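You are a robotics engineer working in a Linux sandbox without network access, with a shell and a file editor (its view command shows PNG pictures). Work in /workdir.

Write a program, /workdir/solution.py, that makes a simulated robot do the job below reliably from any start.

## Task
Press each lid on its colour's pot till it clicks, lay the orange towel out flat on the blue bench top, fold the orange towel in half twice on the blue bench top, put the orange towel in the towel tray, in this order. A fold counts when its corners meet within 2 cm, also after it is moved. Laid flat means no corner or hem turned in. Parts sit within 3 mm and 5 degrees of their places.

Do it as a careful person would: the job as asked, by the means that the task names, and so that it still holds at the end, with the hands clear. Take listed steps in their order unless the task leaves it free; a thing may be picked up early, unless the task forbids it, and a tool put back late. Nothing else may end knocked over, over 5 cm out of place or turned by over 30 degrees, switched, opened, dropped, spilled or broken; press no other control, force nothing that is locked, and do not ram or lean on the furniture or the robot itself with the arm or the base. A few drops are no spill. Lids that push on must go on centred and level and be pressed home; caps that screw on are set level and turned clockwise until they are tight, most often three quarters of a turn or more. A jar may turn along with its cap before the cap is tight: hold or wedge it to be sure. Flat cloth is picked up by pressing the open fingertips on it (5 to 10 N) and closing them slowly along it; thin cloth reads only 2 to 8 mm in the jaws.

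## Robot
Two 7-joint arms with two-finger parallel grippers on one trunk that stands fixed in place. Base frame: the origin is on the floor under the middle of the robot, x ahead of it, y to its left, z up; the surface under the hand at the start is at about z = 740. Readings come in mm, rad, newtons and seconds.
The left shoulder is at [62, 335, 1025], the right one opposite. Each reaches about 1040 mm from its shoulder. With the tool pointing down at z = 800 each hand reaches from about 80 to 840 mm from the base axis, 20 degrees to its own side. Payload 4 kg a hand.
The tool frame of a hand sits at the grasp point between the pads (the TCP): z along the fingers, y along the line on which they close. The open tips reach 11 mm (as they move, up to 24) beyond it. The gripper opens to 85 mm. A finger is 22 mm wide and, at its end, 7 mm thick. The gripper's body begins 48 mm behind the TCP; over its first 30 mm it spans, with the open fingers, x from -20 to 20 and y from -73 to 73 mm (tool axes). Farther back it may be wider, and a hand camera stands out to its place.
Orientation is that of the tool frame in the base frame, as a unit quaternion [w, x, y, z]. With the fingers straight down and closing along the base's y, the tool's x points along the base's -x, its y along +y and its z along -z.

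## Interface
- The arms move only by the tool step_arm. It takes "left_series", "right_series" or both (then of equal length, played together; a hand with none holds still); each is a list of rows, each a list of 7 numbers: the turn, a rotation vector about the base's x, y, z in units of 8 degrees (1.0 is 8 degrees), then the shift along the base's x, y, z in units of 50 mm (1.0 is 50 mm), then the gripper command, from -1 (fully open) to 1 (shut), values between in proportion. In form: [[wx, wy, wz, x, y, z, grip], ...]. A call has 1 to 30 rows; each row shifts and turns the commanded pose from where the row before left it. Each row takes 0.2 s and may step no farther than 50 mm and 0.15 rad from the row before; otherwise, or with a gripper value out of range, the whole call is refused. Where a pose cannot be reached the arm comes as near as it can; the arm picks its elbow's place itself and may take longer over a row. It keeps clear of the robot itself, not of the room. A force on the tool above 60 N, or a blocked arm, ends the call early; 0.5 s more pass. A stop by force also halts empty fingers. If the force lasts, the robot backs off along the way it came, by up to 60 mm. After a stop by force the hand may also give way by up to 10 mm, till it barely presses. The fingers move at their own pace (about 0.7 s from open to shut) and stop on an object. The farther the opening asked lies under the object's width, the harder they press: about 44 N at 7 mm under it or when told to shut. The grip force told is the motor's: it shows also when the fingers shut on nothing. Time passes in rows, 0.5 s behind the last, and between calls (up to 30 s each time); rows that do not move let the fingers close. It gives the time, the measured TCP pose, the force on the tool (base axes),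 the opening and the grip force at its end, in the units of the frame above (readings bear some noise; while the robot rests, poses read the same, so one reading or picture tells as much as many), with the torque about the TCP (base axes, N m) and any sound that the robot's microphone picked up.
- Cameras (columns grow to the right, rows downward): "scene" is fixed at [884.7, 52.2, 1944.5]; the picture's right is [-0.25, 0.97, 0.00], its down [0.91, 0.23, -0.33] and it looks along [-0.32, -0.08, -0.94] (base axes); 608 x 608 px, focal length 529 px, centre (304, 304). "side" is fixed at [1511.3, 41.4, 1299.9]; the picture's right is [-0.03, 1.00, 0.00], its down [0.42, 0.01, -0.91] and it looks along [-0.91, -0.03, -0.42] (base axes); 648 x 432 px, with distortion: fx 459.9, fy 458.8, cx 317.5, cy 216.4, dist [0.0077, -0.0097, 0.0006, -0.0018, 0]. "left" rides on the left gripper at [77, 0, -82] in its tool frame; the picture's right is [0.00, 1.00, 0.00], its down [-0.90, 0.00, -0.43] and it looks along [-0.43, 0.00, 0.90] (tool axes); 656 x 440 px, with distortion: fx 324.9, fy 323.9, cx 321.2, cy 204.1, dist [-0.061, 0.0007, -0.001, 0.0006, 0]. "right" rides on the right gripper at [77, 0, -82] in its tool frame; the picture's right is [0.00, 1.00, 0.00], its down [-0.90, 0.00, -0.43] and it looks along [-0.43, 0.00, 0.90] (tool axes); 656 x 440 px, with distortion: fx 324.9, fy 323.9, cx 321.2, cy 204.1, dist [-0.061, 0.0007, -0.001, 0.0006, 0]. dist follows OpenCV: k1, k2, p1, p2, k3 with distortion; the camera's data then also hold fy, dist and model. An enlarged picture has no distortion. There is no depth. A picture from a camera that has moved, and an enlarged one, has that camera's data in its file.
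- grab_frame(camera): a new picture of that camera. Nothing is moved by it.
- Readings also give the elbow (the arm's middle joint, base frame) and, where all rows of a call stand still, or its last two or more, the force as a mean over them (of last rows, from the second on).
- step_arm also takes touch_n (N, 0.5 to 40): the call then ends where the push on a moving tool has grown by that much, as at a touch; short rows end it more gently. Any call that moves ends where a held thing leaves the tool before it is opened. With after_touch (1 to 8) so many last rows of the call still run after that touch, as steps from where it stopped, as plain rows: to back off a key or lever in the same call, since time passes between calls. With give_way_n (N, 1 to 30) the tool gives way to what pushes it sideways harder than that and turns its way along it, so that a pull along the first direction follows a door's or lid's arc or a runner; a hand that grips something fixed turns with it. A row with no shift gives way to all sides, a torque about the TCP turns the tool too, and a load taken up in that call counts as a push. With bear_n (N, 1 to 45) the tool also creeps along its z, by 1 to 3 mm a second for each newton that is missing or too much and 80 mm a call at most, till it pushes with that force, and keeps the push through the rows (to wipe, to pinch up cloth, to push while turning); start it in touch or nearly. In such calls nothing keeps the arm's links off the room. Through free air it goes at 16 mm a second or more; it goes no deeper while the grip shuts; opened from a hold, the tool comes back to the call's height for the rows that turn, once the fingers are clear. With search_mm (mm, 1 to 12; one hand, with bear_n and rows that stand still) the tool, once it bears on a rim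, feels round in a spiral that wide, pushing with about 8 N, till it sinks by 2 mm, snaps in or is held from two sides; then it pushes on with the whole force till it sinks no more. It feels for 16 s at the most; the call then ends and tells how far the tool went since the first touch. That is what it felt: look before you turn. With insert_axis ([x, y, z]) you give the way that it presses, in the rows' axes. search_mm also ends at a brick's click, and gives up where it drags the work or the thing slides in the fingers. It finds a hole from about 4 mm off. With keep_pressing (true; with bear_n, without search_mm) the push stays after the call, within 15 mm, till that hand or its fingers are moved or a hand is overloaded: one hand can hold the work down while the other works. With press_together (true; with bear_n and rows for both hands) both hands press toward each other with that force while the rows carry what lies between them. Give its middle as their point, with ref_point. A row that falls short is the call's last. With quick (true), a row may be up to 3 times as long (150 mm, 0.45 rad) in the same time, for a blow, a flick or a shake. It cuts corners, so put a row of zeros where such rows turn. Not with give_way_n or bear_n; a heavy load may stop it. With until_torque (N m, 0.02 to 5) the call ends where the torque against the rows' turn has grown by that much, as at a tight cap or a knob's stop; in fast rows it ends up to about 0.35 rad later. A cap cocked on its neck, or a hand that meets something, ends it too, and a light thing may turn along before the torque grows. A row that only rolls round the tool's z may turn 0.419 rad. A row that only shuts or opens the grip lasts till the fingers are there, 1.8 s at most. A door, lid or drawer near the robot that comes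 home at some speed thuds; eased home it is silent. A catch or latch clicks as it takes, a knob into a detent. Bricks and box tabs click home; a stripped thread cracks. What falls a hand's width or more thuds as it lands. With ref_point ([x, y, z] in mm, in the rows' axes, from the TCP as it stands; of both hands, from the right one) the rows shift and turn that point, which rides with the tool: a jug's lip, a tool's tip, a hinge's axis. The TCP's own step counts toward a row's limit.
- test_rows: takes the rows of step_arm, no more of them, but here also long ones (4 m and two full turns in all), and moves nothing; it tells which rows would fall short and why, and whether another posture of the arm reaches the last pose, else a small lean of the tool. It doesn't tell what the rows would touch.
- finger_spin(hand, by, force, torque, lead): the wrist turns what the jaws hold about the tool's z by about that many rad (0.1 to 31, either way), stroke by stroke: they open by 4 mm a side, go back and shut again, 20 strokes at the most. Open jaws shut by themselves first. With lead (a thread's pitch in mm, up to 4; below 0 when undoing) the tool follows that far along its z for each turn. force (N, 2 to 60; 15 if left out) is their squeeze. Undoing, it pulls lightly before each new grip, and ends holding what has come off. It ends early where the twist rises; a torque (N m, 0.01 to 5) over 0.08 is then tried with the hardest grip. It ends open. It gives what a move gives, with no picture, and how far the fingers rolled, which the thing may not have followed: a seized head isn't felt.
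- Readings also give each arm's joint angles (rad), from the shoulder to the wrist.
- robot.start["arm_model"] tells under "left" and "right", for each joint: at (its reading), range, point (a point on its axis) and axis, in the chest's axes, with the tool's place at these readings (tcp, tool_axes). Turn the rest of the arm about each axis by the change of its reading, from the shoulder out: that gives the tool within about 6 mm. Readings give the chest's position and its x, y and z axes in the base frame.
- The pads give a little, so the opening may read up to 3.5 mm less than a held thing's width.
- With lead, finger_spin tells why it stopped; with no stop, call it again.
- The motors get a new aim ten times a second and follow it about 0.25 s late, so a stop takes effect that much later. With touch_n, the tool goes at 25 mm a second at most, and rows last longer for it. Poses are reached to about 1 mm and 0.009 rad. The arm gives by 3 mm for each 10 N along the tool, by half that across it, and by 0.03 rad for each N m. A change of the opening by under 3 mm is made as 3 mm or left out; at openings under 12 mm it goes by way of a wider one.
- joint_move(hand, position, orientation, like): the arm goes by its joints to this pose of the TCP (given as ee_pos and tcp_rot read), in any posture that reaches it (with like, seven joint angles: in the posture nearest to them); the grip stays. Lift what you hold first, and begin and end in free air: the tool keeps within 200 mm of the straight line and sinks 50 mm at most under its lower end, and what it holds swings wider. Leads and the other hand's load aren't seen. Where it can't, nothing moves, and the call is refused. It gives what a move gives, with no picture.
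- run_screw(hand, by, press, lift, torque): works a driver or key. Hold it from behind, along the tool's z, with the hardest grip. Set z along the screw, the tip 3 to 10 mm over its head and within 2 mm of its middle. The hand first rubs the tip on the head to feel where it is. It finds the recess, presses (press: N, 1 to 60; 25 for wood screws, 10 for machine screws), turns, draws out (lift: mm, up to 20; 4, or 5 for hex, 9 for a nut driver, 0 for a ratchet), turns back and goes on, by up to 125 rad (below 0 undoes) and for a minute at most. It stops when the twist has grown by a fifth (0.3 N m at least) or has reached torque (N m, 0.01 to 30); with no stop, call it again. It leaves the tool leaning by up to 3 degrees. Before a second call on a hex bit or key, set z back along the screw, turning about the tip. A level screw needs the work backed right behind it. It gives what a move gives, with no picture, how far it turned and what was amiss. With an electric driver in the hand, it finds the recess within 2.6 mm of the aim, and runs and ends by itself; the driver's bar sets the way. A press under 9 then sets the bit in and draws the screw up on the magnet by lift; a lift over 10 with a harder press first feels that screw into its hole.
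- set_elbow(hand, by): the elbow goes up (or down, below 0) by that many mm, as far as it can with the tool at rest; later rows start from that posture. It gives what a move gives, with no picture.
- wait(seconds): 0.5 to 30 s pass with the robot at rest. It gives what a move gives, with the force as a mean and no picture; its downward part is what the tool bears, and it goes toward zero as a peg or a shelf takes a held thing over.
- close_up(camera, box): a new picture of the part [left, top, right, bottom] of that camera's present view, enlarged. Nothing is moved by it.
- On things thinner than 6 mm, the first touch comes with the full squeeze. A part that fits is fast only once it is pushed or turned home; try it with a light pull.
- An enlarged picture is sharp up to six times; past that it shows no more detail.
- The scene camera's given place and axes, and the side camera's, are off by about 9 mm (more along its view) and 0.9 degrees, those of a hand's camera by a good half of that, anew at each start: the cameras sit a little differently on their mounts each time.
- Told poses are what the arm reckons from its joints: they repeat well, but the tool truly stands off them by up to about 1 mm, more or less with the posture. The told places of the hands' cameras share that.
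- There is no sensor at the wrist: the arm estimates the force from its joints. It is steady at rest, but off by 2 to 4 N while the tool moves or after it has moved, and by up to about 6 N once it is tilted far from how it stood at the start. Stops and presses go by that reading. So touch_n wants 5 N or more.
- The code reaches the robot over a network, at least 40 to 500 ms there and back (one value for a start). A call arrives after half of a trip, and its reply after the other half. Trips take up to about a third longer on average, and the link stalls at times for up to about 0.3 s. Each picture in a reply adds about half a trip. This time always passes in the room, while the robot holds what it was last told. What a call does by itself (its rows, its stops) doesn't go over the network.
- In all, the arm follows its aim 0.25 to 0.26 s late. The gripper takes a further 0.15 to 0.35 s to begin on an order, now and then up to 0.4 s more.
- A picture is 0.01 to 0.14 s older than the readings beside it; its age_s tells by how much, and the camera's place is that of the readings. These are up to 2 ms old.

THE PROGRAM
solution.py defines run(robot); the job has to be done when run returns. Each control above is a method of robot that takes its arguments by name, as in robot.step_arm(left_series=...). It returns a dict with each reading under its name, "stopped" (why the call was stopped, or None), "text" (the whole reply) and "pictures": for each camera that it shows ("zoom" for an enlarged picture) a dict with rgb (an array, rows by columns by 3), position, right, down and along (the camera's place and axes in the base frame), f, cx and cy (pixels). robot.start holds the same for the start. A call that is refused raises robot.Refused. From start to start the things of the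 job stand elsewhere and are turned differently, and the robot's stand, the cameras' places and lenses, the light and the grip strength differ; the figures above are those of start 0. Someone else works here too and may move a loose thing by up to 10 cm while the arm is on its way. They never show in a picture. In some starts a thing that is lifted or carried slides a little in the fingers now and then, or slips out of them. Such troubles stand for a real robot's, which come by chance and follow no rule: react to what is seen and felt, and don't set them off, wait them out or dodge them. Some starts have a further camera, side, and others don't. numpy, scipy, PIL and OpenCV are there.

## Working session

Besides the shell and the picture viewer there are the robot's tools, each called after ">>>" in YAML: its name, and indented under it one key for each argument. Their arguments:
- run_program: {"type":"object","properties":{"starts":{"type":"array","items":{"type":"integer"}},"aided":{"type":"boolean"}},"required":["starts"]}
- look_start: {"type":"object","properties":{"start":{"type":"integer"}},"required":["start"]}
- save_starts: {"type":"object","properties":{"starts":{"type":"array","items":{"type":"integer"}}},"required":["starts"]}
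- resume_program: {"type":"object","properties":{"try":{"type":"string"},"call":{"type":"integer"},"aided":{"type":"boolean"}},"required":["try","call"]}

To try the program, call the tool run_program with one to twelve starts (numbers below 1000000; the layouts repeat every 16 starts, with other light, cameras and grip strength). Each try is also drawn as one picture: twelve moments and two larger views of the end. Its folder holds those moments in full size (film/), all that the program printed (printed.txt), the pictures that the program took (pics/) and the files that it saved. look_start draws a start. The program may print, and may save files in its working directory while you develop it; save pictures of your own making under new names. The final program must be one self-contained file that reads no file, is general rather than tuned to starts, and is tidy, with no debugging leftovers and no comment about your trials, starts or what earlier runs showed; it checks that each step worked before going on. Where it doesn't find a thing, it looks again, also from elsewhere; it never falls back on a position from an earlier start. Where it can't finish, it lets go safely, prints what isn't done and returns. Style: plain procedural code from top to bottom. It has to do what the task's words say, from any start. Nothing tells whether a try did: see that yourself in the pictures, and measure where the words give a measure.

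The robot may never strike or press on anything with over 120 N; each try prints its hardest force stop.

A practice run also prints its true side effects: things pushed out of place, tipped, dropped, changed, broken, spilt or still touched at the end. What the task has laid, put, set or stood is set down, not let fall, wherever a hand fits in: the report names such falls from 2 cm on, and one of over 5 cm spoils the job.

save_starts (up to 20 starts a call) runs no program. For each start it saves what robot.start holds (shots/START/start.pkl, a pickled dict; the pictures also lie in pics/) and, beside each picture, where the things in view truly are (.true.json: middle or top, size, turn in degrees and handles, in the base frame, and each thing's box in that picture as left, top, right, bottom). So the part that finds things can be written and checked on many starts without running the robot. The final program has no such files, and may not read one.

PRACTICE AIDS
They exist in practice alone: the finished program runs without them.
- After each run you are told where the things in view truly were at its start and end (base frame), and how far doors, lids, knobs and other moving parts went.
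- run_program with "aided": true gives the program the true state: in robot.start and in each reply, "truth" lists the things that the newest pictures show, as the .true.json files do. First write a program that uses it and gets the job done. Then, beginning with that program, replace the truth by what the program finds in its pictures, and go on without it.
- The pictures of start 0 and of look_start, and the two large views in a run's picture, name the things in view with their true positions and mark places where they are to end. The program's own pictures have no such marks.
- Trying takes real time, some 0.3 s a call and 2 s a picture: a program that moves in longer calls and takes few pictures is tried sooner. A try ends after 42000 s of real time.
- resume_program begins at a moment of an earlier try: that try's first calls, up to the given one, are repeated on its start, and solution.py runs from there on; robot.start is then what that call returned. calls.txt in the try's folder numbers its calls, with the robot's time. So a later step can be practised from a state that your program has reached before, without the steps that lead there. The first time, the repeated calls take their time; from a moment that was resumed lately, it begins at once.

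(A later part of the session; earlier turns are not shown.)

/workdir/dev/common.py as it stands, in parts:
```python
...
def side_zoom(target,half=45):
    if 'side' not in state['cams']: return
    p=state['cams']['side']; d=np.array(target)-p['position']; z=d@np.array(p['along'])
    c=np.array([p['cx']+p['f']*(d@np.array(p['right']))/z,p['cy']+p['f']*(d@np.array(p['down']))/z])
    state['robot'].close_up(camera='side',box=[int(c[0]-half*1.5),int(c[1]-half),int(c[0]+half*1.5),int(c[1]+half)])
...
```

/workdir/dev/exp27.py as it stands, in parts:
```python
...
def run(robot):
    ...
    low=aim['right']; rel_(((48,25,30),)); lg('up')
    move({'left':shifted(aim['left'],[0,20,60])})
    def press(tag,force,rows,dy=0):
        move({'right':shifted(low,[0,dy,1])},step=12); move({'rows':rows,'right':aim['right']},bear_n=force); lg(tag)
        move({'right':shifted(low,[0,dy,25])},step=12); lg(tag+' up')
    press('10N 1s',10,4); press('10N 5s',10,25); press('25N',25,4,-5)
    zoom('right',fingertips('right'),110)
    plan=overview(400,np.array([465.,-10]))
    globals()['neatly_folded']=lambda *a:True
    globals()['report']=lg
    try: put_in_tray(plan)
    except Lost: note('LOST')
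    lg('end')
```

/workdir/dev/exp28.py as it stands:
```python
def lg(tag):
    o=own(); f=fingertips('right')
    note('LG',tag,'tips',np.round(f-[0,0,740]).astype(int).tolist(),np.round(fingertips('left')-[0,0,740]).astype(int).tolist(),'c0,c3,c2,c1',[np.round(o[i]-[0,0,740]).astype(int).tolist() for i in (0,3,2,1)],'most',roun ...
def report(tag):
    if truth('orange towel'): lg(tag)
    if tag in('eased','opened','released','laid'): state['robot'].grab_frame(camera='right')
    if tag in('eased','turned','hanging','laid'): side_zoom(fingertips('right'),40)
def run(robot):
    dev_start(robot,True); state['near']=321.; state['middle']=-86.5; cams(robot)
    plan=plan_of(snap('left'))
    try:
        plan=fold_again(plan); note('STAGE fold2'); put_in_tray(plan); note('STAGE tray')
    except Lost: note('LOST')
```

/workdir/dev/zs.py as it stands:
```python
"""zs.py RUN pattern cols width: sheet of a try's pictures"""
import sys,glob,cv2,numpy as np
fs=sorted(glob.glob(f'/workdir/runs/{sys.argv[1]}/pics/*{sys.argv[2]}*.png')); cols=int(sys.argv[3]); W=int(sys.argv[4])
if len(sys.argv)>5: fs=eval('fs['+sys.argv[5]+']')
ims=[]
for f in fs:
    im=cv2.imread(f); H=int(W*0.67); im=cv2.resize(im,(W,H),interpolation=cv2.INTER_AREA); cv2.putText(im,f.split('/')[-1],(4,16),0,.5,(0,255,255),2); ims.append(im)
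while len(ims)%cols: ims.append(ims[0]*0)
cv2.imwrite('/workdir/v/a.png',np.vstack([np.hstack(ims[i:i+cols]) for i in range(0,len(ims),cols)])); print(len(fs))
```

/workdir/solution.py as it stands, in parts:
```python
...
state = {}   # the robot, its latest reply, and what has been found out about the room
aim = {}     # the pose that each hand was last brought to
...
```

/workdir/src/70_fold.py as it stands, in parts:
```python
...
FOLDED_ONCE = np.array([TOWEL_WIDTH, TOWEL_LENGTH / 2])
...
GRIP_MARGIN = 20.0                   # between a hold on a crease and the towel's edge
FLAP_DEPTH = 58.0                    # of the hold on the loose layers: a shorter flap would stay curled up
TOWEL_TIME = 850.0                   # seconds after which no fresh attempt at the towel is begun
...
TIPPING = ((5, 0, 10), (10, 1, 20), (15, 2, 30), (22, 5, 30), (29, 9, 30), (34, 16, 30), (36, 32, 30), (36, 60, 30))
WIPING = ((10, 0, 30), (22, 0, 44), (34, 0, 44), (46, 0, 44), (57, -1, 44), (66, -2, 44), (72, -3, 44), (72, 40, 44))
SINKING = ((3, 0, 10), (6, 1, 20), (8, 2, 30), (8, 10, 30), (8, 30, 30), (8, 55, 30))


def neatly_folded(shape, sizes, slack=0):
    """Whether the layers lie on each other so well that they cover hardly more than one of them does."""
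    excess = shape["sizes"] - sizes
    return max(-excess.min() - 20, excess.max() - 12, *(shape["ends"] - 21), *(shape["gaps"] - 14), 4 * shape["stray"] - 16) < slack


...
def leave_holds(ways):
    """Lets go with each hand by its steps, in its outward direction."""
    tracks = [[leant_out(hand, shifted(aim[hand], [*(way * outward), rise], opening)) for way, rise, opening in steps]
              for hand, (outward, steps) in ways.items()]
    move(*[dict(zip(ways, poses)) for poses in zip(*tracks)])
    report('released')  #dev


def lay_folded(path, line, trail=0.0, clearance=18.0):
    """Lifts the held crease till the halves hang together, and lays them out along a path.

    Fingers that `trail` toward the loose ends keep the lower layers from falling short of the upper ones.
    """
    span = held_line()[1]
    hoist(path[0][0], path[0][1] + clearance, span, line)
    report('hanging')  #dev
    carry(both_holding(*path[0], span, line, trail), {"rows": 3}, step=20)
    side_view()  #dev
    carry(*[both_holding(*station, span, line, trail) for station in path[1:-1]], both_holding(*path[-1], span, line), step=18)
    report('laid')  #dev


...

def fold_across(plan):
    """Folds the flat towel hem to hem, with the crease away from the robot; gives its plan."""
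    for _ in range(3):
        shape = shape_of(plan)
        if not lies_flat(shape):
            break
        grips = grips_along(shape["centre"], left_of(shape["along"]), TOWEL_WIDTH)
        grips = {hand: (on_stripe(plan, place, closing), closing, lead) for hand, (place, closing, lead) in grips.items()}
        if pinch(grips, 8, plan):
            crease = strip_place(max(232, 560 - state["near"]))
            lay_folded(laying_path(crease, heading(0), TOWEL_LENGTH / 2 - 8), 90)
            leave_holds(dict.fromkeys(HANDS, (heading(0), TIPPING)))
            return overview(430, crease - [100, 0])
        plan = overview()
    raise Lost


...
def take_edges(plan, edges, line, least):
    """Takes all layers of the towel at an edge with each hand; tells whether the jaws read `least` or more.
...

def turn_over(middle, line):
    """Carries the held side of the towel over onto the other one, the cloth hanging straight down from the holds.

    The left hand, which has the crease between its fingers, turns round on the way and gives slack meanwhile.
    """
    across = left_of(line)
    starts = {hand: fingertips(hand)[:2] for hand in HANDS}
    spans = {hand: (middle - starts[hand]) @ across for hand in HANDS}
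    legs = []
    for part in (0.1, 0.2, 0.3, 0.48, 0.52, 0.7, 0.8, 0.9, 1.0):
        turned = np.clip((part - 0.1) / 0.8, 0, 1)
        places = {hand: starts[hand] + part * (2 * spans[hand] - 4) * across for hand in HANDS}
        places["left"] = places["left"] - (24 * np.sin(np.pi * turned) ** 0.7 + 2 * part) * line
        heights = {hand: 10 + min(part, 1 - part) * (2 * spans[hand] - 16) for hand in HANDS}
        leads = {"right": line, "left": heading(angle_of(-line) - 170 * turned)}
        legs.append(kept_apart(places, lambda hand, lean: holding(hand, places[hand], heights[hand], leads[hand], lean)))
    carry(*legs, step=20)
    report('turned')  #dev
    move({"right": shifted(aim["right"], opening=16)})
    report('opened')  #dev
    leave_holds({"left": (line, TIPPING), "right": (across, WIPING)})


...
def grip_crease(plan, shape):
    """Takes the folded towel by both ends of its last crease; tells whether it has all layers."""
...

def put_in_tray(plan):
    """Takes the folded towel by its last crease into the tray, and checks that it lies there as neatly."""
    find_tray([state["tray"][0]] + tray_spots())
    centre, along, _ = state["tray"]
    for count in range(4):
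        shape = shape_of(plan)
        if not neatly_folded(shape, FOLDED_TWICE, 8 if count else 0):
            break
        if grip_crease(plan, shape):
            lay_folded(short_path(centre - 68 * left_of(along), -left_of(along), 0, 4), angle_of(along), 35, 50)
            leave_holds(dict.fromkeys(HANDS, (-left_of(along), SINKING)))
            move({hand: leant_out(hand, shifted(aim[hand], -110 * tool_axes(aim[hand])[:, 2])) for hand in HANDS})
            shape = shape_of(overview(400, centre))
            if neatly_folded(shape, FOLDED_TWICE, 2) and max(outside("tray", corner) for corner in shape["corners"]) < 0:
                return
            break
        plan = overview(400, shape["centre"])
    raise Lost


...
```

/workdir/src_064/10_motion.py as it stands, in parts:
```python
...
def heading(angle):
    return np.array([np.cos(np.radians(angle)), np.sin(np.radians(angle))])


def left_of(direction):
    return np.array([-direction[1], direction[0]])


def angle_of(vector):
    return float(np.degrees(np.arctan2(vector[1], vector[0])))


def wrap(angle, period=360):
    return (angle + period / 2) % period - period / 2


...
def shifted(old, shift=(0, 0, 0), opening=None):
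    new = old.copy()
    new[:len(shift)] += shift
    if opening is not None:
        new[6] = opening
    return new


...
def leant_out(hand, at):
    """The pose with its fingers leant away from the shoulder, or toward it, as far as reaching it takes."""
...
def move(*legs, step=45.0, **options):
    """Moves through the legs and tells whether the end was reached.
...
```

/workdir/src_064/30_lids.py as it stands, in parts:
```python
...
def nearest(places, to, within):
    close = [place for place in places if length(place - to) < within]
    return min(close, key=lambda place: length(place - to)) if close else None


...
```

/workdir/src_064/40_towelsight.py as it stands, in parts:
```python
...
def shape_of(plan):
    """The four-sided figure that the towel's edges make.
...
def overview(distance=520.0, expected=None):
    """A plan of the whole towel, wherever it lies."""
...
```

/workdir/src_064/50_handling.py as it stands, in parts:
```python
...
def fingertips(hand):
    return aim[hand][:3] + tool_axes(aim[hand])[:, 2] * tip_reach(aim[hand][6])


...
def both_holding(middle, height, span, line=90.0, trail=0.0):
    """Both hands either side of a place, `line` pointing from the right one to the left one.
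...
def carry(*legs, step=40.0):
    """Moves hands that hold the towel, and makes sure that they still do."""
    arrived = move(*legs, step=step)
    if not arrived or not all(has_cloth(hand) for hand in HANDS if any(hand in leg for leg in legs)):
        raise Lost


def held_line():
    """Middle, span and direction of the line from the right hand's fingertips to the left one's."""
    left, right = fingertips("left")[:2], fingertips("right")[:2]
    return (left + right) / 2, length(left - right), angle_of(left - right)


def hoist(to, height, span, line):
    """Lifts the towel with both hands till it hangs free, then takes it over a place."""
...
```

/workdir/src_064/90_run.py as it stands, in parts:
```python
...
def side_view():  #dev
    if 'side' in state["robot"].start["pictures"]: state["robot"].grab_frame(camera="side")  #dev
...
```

View /workdir/v/a.png

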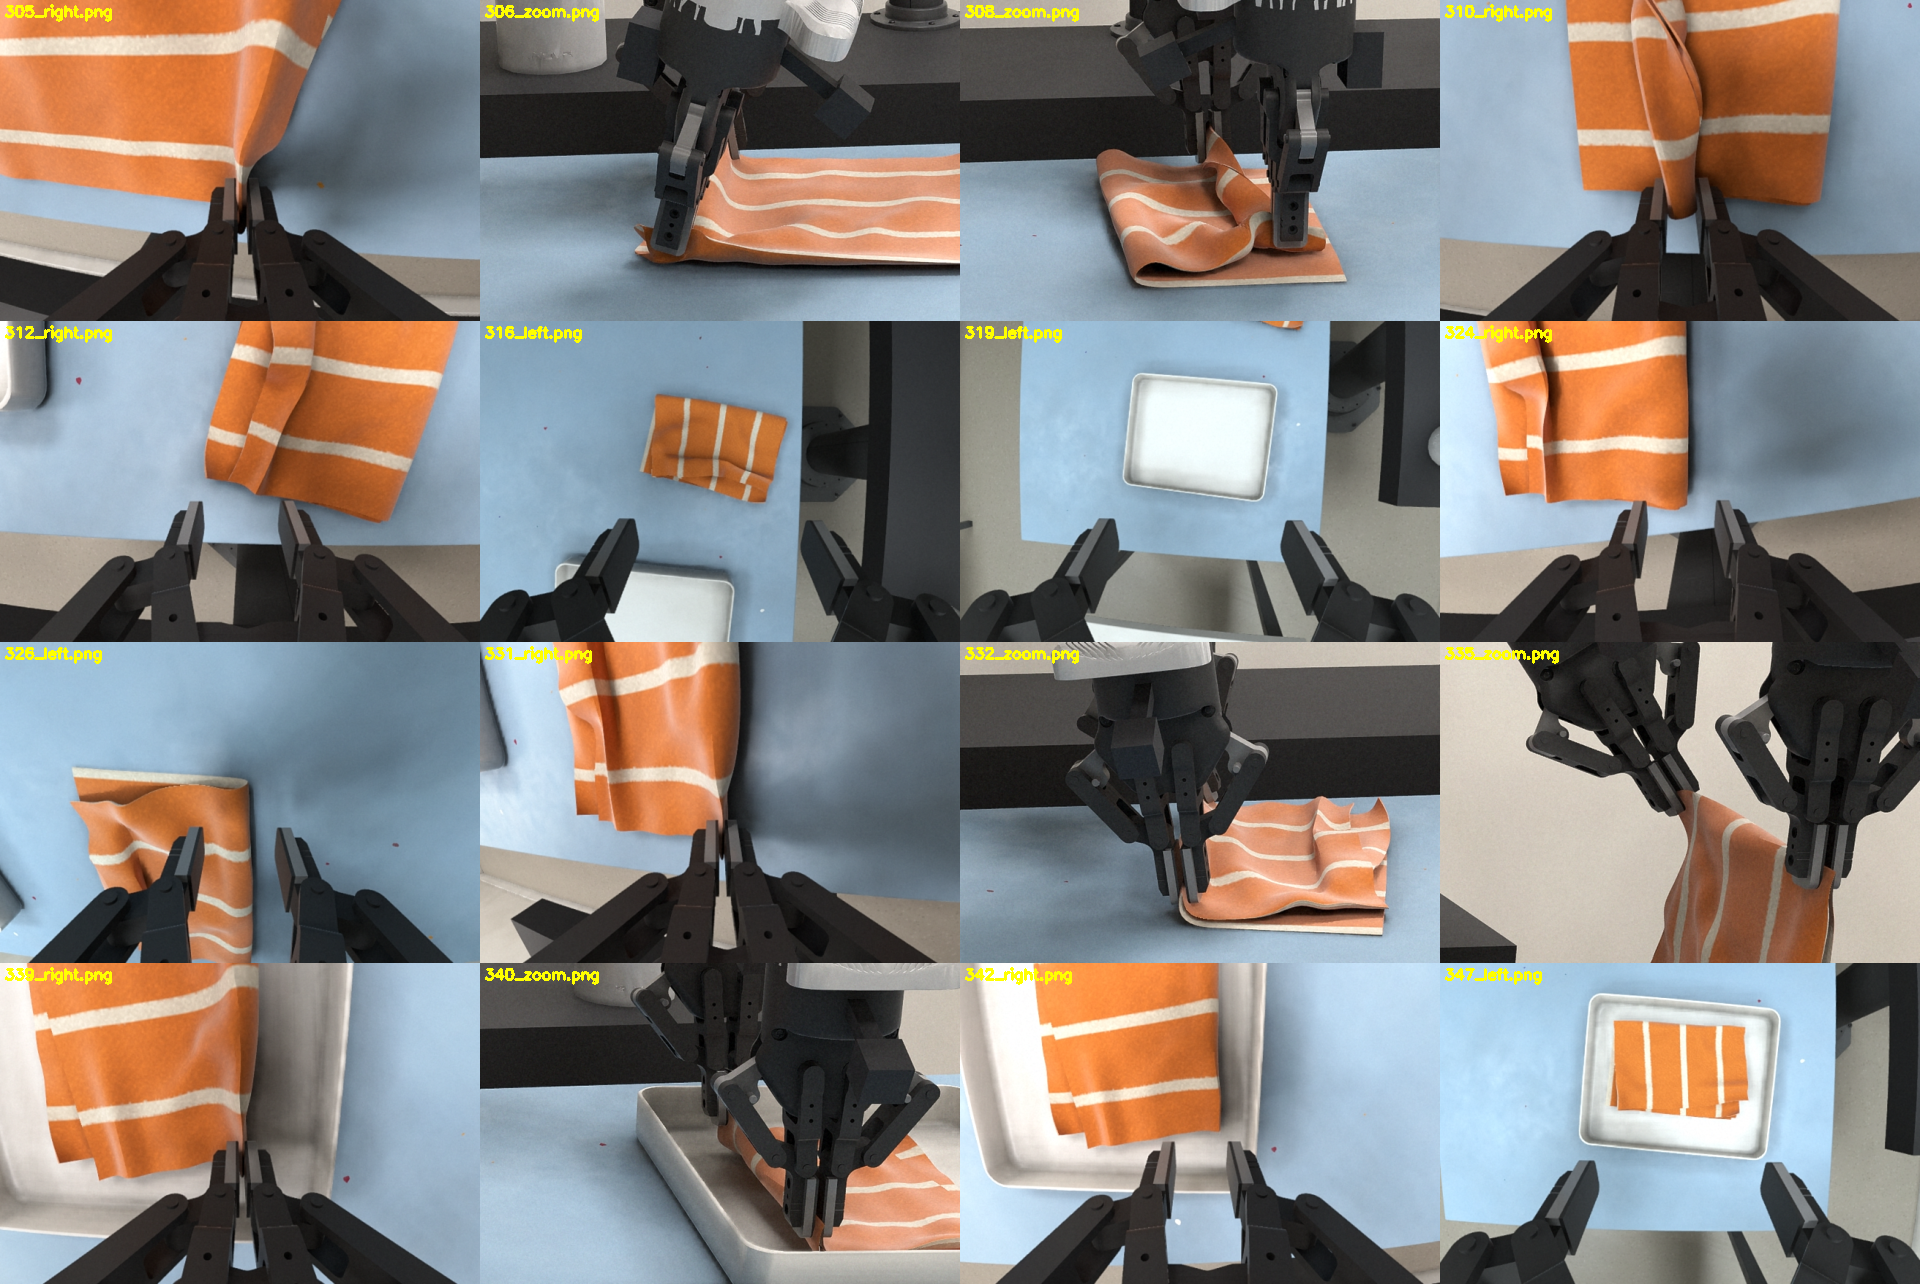

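```bash
cd /workdir; python3 - <<'E'
s=open('src/70_fold.py').read()
s=s.replace("FLAP_DEPTH = 58.0                    # of the hold on the loose layers: a shorter flap would stay curled up","EDGE_DEPTH = 31.0                    # how far in from its side the folded towel is held")
s=s.replace("WIPING = ((10, 0, 30), (22, 0, 44), (34, 0, 44), (46, 0, 44), (57, -1, 44), (66, -2, 44), (72, -3, 44), (72, 40, 44))",
"SINKING = ((4, 0, 10), (9, 0, 20), (14, 0, 30), (19, 0, 40), (19, 4, 40), (19, 12, 40), (19, 24, 40), (19, 40, 40))")
s=s.replace("SINKING = ((3, 0, 10), (6, 1, 20), (8, 2, 30), (8, 10, 30), (8, 30, 30), (8, 55, 30))\n","")
a=s.index('def lay_folded'); b=s.index('def fold_across')
s=s[:a]+'''def lay_folded(path, line, clearance=18.0):
    """Lifts the towel till it hangs free from both hands, and lays it out along a path."""
    span = held_line()[1]
    hoist(path[0][0], path[0][1] + clearance, span, line)
    report('hanging')  #dev
    carry(both_holding(*path[0], span, line), {"rows": 3}, step=20)
    side_view()  #dev
    for station in path[1:]: carry(both_holding(*station, span, line), step=18); report('station')  #dev
    report('laid')  #dev


'''+s[b:]
a=s.index('def turn_over'); b=s.index('def put_in_tray')
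s=s[:a]+'''def take_right_side(plan, shape, line, layers):
    """Takes the folded towel by its right side: at the hems with the right hand, by the first crease with the left."""
    across, yaw = left_of(line), angle_of(line) + 180
    hem, crease = (nearest(shape["corners"], shape["centre"] + way * line - 110 * across, 200) for way in (-100, 100))
    edges = {"right": (hem + 14 * line, across, EDGE_DEPTH + 1, yaw, 1.25 * layers, 8),
             "left": (crease + GRIP_MARGIN * across, heading(yaw - 10), 20 + layers, yaw + 80, 1.25 * layers, 4)}
    return take_edges(plan, edges, line, {"right": 3.3, "left": 1.0})


def middle_between(place, line):
    return place


def press_ridge():
    at = aim["right"]
    report('before press')  #dev
    move({"right": shifted(at, [0, -11, -16])}, {"right": shifted(at, [0, -17, -38]), "step": 6}, {"rows": 2}, step=20)
    report('pressed')  #dev
    move({"right": shifted(at, [0, -17, 0])}, step=20)
    report('after press')  #dev


def fold_again(plan):
    """Folds the doubled towel side to side, with the crease to the left; gives its plan."""
    for count in range(4):
        shape = shape_of(plan)
        if not neatly_folded(shape, FOLDED_ONCE, 14 if count else 0):
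            break
        line = left_of(shape["along"]) * np.sign(left_of(shape["along"])[0])
        if take_right_side(plan, shape, line, 2):
            crease = np.array([held_line()[0][0], state["middle"] + 130])
            stations = [(-266, 262), (-142, 237), (-92, 217), (2, 118), (-6, 118), (-70, 56), (-116, 9)]
            lay_folded([(crease + [0, way], height) for way, height in stations], wrap(held_line()[2] - angle_of(line)))
            leave_holds({"left": (heading(0), TIPPING), "right": (heading(-90), SINKING)})
            press_ridge()
            return overview(400, crease - [0, 75])
        plan = overview(430, shape["centre"])
    raise Lost


'''+s[b:]
a=s.index('        if grip_crease(plan, shape):'); b=s.index('            move({hand: leant_out(hand, shifted(aim[hand], -110')
s=s[:a]+'''        if take_right_side(plan, shape, shape["along"], 4):
            stations = [(98, 124), (43, 96), (13, 76), (-17, 46), (-42, 11)]
            lay_folded([(centre + way * left_of(along), height) for way, height in stations],
                       angle_of(along) + wrap(held_line()[2] - angle_of(shape["along"])), 50)
            leave_holds({"left": (along, TIPPING), "right": (-left_of(along), SINKING)})
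            press_ridge()
'''+s[b:]
open('src/70_fold.py','w').write(s)
s=open('dev/exp28.py').read()
s=s.replace("if tag in('eased','opened','released','laid')","if tag in('eased','before press','after press','laid')").replace("if tag in('eased','turned','hanging','laid'): side_zoom(fingertips('right'),40)","if tag in('eased','station','hanging','after press'): side_zoom(fingertips('right')*[1,1,.5]+[60,0,370],30+(fingertips('right')[2]-740)/5)")
s=s.replace("    plan=plan_of","    globals()['neatly_folded']=lambda *a:True\n    plan=plan_of")
open('dev/exp28.py','w').write(s)
E
python3 build.py dev/common.py dev/exp28.py
```

```text
1668 lines
```

>>> resume_program:
  try: "038_start105"
  call: 248
  aided: true

```text
start 105: the program ran to its end; ended at 625 s after 121 calls; force stops 0; side effects: none; picture: runs/067_start105/film.png
truly, at the start (base frame, mm): red pot lid middle [569.0, -550.0, 746.0], turned 15.0 degrees; yellow pot lid middle [754.0, -382.0, 746.0], turned 174.0 degrees; green pot lid middle [707.0, -514.0, 746.0], turned -136.0 degrees; purple pot lid middle [472.0, -515.0, 746.0], turned 153.0 degrees; orange towel middle [623.0, -16.0, 758.0], its own corners [[634.0, -37.0, 741.0], [691.0, -107.0, 758.0], [699.0, -28.0, 741.0], [551.0, 97.0, 741.0]], 29% lying open; blue bench top top [680.0, -100.0, 740.0], turned -90.0 degrees; tray top [592.0, 329.0, 744.0], turned -95.0 degrees
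truly, at the end (base frame, mm): red pot lid middle [406.0, -400.0, 783.0], turned 26.0 degrees; yellow pot lid middle [482.0, -400.0, 783.0], turned 169.0 degrees; green pot lid middle [558.0, -400.0, 783.0], turned -128.0 degrees; purple pot lid middle [634.0, -400.0, 783.0], turned 171.0 degrees; orange towel middle [526.0, -64.0, 745.0], its own corners [[425.0, -139.0, 741.0], [477.0, -172.0, 753.0], [459.0, -174.0, 741.0], [419.0, -133.0, 745.0]], 28% lying open; blue bench top top [680.0, -100.0, 740.0], turned -90.0 degrees; tray top [592.0, 329.0, 744.0], turned -95.0 degrees; towel tray middle [592.0, 329.0, 757.0], turned -95.0 degrees
```

```bash
cd /workdir; grep -E "## |!!" runs/067_start105/trace.txt | cut -c1-250; cat runs/067_start105/printed.txt; python3 dev/zs.py 067_start105 "" 6 330 6:
```

```text
## shape [464. -88.] -90 [292.1 208. ] [3.4 0.2] [1.5 0.2 3.  6.5] 1.3
## undisturbed [np.float64(1.0), np.float64(0.979)]
     !! stopped in row 4 (right hand): the force on the tool changed by as much as was asked; the commanded pose now lies on the row's line, as far along as the tool got
## LG down tips [375, -227, 1] [565, -211, 5] c0,c3,c2,c1 [[364, -238, 1], [362, -230, 3], [361, 62, 3], [362, 56, 1]] most 300 top 12.0 [(38.5, 0.0), (47.9, 0.2)] Fx -0.2 leans [0. 3.] [ -6. -15.]
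## LG shut tips [376, -205, 2] [550, -212, 4] c0,c3,c2,c1 [[367, -208, 1], [364, -208, 6], [361, 56, 3], [362, 52, 1]] most 264 top 21.0 [(4.3, 4.6), (7.9, 15.9)] Fx -0.6 leans [0. 8.] [ -6. -15.]
## slack [('right', 7.9, 15.7)]
## pinched left [ 547. -208.] w 2.5 g 32.2 lean 16 twist -80
## pinched right [ 375. -204.] w 7.2 g 22.2 lean 8 twist -180
## LG eased tips [375, -204, 11] [546, -210, 11] c0,c3,c2,c1 [[367, -206, 9], [364, -207, 15], [362, 57, 3], [363, 53, 1]] most 264 top 27.0 [(2.5, 32.2), (7.2, 22.2)] Fx -0.9 leans [-0.  8.] [ -6. -15.]
## LG hanging tips [374, -219, 284] [546, -227, 284] c0,c3,c2,c1 [[367, -221, 280], [362, -221, 284], [393, -224, 18], [396, -227, 18]] most 268 top 304.0 [(2.5, 31.4), (7.2, 21.3)] Fx 0.8 leans [24. -1.] [ 11. -14.]
## LG station tips [375, -95, 240] [546, -101, 237] c0,c3,c2,c1 [[367, -97, 237], [363, -97, 241], [401, -135, 1], [402, -138, 2]] most 246 top 256.0 [(2.5, 31.4), (7.2, 21.4)] Fx 0.7 leans [12. -1.] [0. 0.]
## LG station tips [374, -45, 219] [546, -52, 218] c0,c3,c2,c1 [[367, -47, 216], [363, -47, 221], [403, -115, 1], [403, -118, 3]] most 234 top 235.0 [(2.5, 32.1), (7.2, 21.5)] Fx 1.1 leans [12. -1.] [0. 0.]
## LG station tips [375, 49, 120] [545, 42, 118] c0,c3,c2,c1 [[367, 47, 118], [363, 47, 122], [403, -113, 1], [404, -116, 2]] most 207 top 137.0 [(2.5, 31.5), (7.2, 21.3)] Fx 0.8 leans [12. -1.] [-0. -0.]
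## LG station tips [374, 41, 121] [546, 34, 118] c0,c3,c2,c1 [[367, 39, 118], [363, 39, 123], [403, -113, 1], [404, -116, 2]] most 201 top 138.0 [(2.5, 31.4), (7.2, 22.4)] Fx -0.3 leans [12. -0.] [-0.  0.]
## LG station tips [375, -24, 57] [546, -30, 57] c0,c3,c2,c1 [[368, -26, 55], [364, -26, 59], [403, -114, 1], [405, -117, 2]] most 115 top 75.0 [(2.5, 31.9), (7.2, 22.1)] Fx -1.8 leans [12. -1.] [-0. -0.]
## LG station tips [374, -68, 12] [546, -76, 10] c0,c3,c2,c1 [[367, -70, 9], [363, -70, 14], [401, -123, 1], [403, -126, 2]] most 70 top 29.0 [(2.5, 31.3), (7.2, 21.5)] Fx -0.1 leans [12. -0.] [0. 0.]
## LG laid tips [374, -68, 12] [546, -76, 10] c0,c3,c2,c1 [[367, -70, 9], [363, -70, 14], [401, -123, 1], [403, -126, 2]] most 70 top 29.0 [(2.5, 31.3), (7.2, 21.5)] Fx -0.1 leans [12. -0.] [0. 0.]
## LG released tips [375, -87, 53] [582, -76, 68] c0,c3,c2,c1 [[365, -93, 1], [361, -88, 5], [401, -125, 1], [404, -129, 2]] most 59 top 22.0 [(30.2, 0.1), (40.3, 0.1)] Fx -0.8 leans [12. -0.] [0. 0.]
## LG before press tips [375, -87, 53] [582, -76, 68] c0,c3,c2,c1 [[365, -93, 1], [361, -88, 5], [401, -125, 1], [404, -129, 2]] most 59 top 22.0 [(30.2, 0.1), (40.3, 0.1)] Fx -0.8 leans [12. -0.] [0. 0.]
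## LG pressed tips [374, -105, 16] [582, -76, 68] c0,c3,c2,c1 [[366, -94, 1], [361, -89, 4], [401, -125, 1], [404, -129, 2]] most 59 top 22.0 [(30.2, 0.1), (40.3, 0.1)] Fx -0.4 leans [12. -0.] [0. 0.]
## LG after press tips [375, -104, 54] [582, -76, 68] c0,c3,c2,c1 [[365, -94, 1], [361, -89, 4], [401, -125, 1], [404, -129, 2]] most 59 top 22.0 [(30.2, 0.1), (40.3, 0.0)] Fx 0.6 leans [12. -0.] [0. 0.]
## LG overview tips [392, -554, 248] [460, 42, 286] c0,c3,c2,c1 [[365, -94, 1], [361, -89, 4], [401, -125, 1], [404, -129, 2]] most 59 top 22.0 [(85.3, 0.0), (85.3, 0.2)] Fx -1.6 leans [0. 0.] [  0. -23.]
## STAGE fold2
## tray [592. 329.] -5 [301. 240.]
## shape [478. -33.] 10 [230.  149.9] [ 3.2 32.5] [ 0.4 13.9 19.2  4.6] 8.8
## undisturbed [np.float64(1.0), np.float64(1.0)]
     !! stopped in row 4 (right hand): the force on the tool changed by as much as was asked; the commanded pose now lies on the row's line, as far along as the tool got
## LG down tips [400, -122, 3] [604, -58, 2] c0,c3,c2,c1 [[365, -94, 1], [361, -89, 4], [401, -125, 1], [404, -129, 3]] most 59 top 22.0 [(40.0, 0.1), (47.9, 0.1)] Fx -0.3 leans [3. 6.] [-4.  0.]
## LG shut tips [394, -97, 1] [587, -59, 2] c0,c3,c2,c1 [[369, -77, 1], [364, -71, 4], [398, -97, 0], [400, -96, 1]] most 44 top 22.0 [(1.1, 4.3), (0.0, 26.1)] Fx -0.6 leans [3. 9.] [-3. -0.]
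## slack [('left', 1.1, 4.3)]
## pinched left [584. -58.] w 0.0 g 25.4 lean 4 twist -80
## pinched right [395. -99.] w 0.0 g 25.9 lean 9 twist 180
## LG eased tips [395, -98, 13] [584, -58, 9] c0,c3,c2,c1 [[365, -76, 1], [361, -70, 5], [399, -106, 1], [401, -112, 2]] most 58 top 21.0 [(0.0, 25.4), (0.0, 25.9)] Fx -1.0 leans [3. 9.] [-4. -0.]
## LG overview tips [393, -557, 250] [479, 42, 283] c0,c3,c2,c1 [[373, -105, 1], [367, -100, 4], [413, -145, 1], [415, -150, 4]] most 69 top 21.0 [(85.3, 0.0), (85.3, 0.1)] Fx -0.4 leans [ 0. -0.] [  0. -23.]
## shape [485. -45.] 14 [230.9 154. ] [ 0.6 37.6] [ 0.6 20.1  9.8  8.9] 9.5
## undisturbed [np.float64(1.0), np.float64(1.0)]
     !! stopped in row 4 (right hand): the force on the tool changed by as much as was asked; the commanded pose now lies on the row's line, as far along as the tool got
## LG down tips [420, -141, 3] [618, -59, 2] c0,c3,c2,c1 [[373, -105, 1], [366, -100, 4], [413, -145, 1], [416, -150, 5]] most 71 top 21.0 [(39.6, 0.2), (48.2, 0.0)] Fx 0.8 leans [3. 6.] [-4. -0.]
## LG shut tips [415, -117, 2] [600, -60, 2] c0,c3,c2,c1 [[375, -90, 1], [369, -85, 4], [412, -122, 0], [412, -121, 6]] most 57 top 21.0 [(0.0, 25.7), (6.5, 6.4)] Fx 0.1 leans [2. 9.] [-3. -1.]
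     !! stopped in row 6 (left hand): the held thing left the tool; the commanded pose is now the measured one
## pinched left [598. -60.] w 0.0 g 25.4 lean 4 twist -80
## pinched right [ 414. -118.] w 1.4 g 31.7 lean 9 twist -180
## LG eased tips [414, -117, 12] [598, -60, 10] c0,c3,c2,c1 [[374, -89, 1], [368, -85, 4], [413, -129, 1], [410, -119, 16]] most 63 top 21.0 [(0.0, 25.4), (1.4, 31.7)] Fx -0.2 leans [2. 9.] [-4. -0.]
## LG overview tips [392, -555, 250] [485, 28, 284] c0,c3,c2,c1 [[410, -97, 1], [404, -92, 4], [450, -137, 1], [452, -137, 5]] most 66 top 21.0 [(85.0, 0.1), (85.3, 0.2)] Fx -1.3 leans [-0. -0.] [ -0. -23.]
## shape [524. -39.] 11 [231.2 151.3] [ 2.7 29.3] [ 0.1 17.6 14.6  6.1] 9.4
## undisturbed [np.float64(0.974), np.float64(1.0)]
     !! stopped in row 4 (right hand): the force on the tool changed by as much as was asked; the commanded pose now lies on the row's line, as far along as the tool got
## LG down tips [452, -129, 2] [653, -61, 3] c0,c3,c2,c1 [[410, -97, 1], [405, -92, 5], [451, -137, 1], [452, -137, 10]] most 65 top 21.0 [(39.6, 0.2), (47.9, 0.0)] Fx -0.6 leans [-1.  5.] [-4. -8.]
## LG shut tips [447, -106, 2] [636, -63, 3] c0,c3,c2,c1 [[412, -81, 1], [407, -75, 4], [446, -109, 2], [451, -110, 19]] most 58 top 21.0 [(0.0, 25.4), (6.5, 12.6)] Fx 3.0 leans [-1.  8.] [-3. -8.]
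## pinched left [633. -61.] w 0.0 g 25.9 lean 9 twist -80
## pinched right [ 446. -106.] w 1.4 g 32.0 lean 8 twist 180
## LG eased tips [445, -105, 12] [632, -63, 10] c0,c3,c2,c1 [[411, -82, 1], [405, -77, 4], [446, -117, 1], [449, -107, 30]] most 59 top 30.0 [(0.0, 25.9), (1.4, 32.0)] Fx 1.0 leans [-2.  8.] [-4. -8.]
## LG overview tips [391, -555, 248] [523, 35, 285] c0,c3,c2,c1 [[419, -108, 1], [415, -103, 5], [451, -149, 1], [465, -154, 11]] most 72 top 21.0 [(85.0, 0.2), (85.0, 0.0)] Fx -0.2 leans [-0. -0.] [  0. -23.]
## shape [533. -52.] 13 [228.4 152.4] [15.4 44.4] [ 3.4 18.  13.7  3.9] 8.6
## undisturbed [np.float64(0.984), np.float64(1.0)]
     !! stopped in row 4 (right hand): the force on the tool changed by as much as was asked; the commanded pose now lies on the row's line, as far along as the tool got
## LG down tips [463, -149, 3] [653, -70, 3] c0,c3,c2,c1 [[419, -108, 1], [415, -103, 5], [451, -149, 1], [465, -154, 11]] most 72 top 21.0 [(39.6, 0.1), (47.9, 0.6)] Fx 0.8 leans [-1.  5.] [ -3. -10.]
## LG shut tips [461, -125, 2] [635, -73, 3] c0,c3,c2,c1 [[418, -98, 1], [414, -92, 5], [448, -131, 0], [460, -127, 16]] most 59 top 23.0 [(4.3, 7.1), (3.6, 12.5)] Fx 2.6 leans [-1.  8.] [ -3. -10.]
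## slack [('right', 2.2, 7.7)]
## pinched left [632. -71.] w 1.4 g 31.8 lean 11 twist -80
## pinched right [ 458. -126.] w 1.4 g 32.0 lean 8 twist -180
## LG eased tips [458, -125, 11] [632, -72, 11] c0,c3,c2,c1 [[416, -94, 1], [412, -89, 5], [447, -135, 1], [458, -127, 24]] most 63 top 24.0 [(1.4, 31.8), (1.4, 32.0)] Fx -0.9 leans [-2.  8.] [ -4. -10.]
## LG overview tips [392, -554, 249] [534, 21, 284] c0,c3,c2,c1 [[425, -139, 1], [419, -133, 5], [459, -174, 1], [477, -172, 13]] most 70 top 20.0 [(85.0, 0.1), (85.3, 0.1)] Fx 0.4 leans [-0. -0.] [ -0. -23.]
## LOST
35
```

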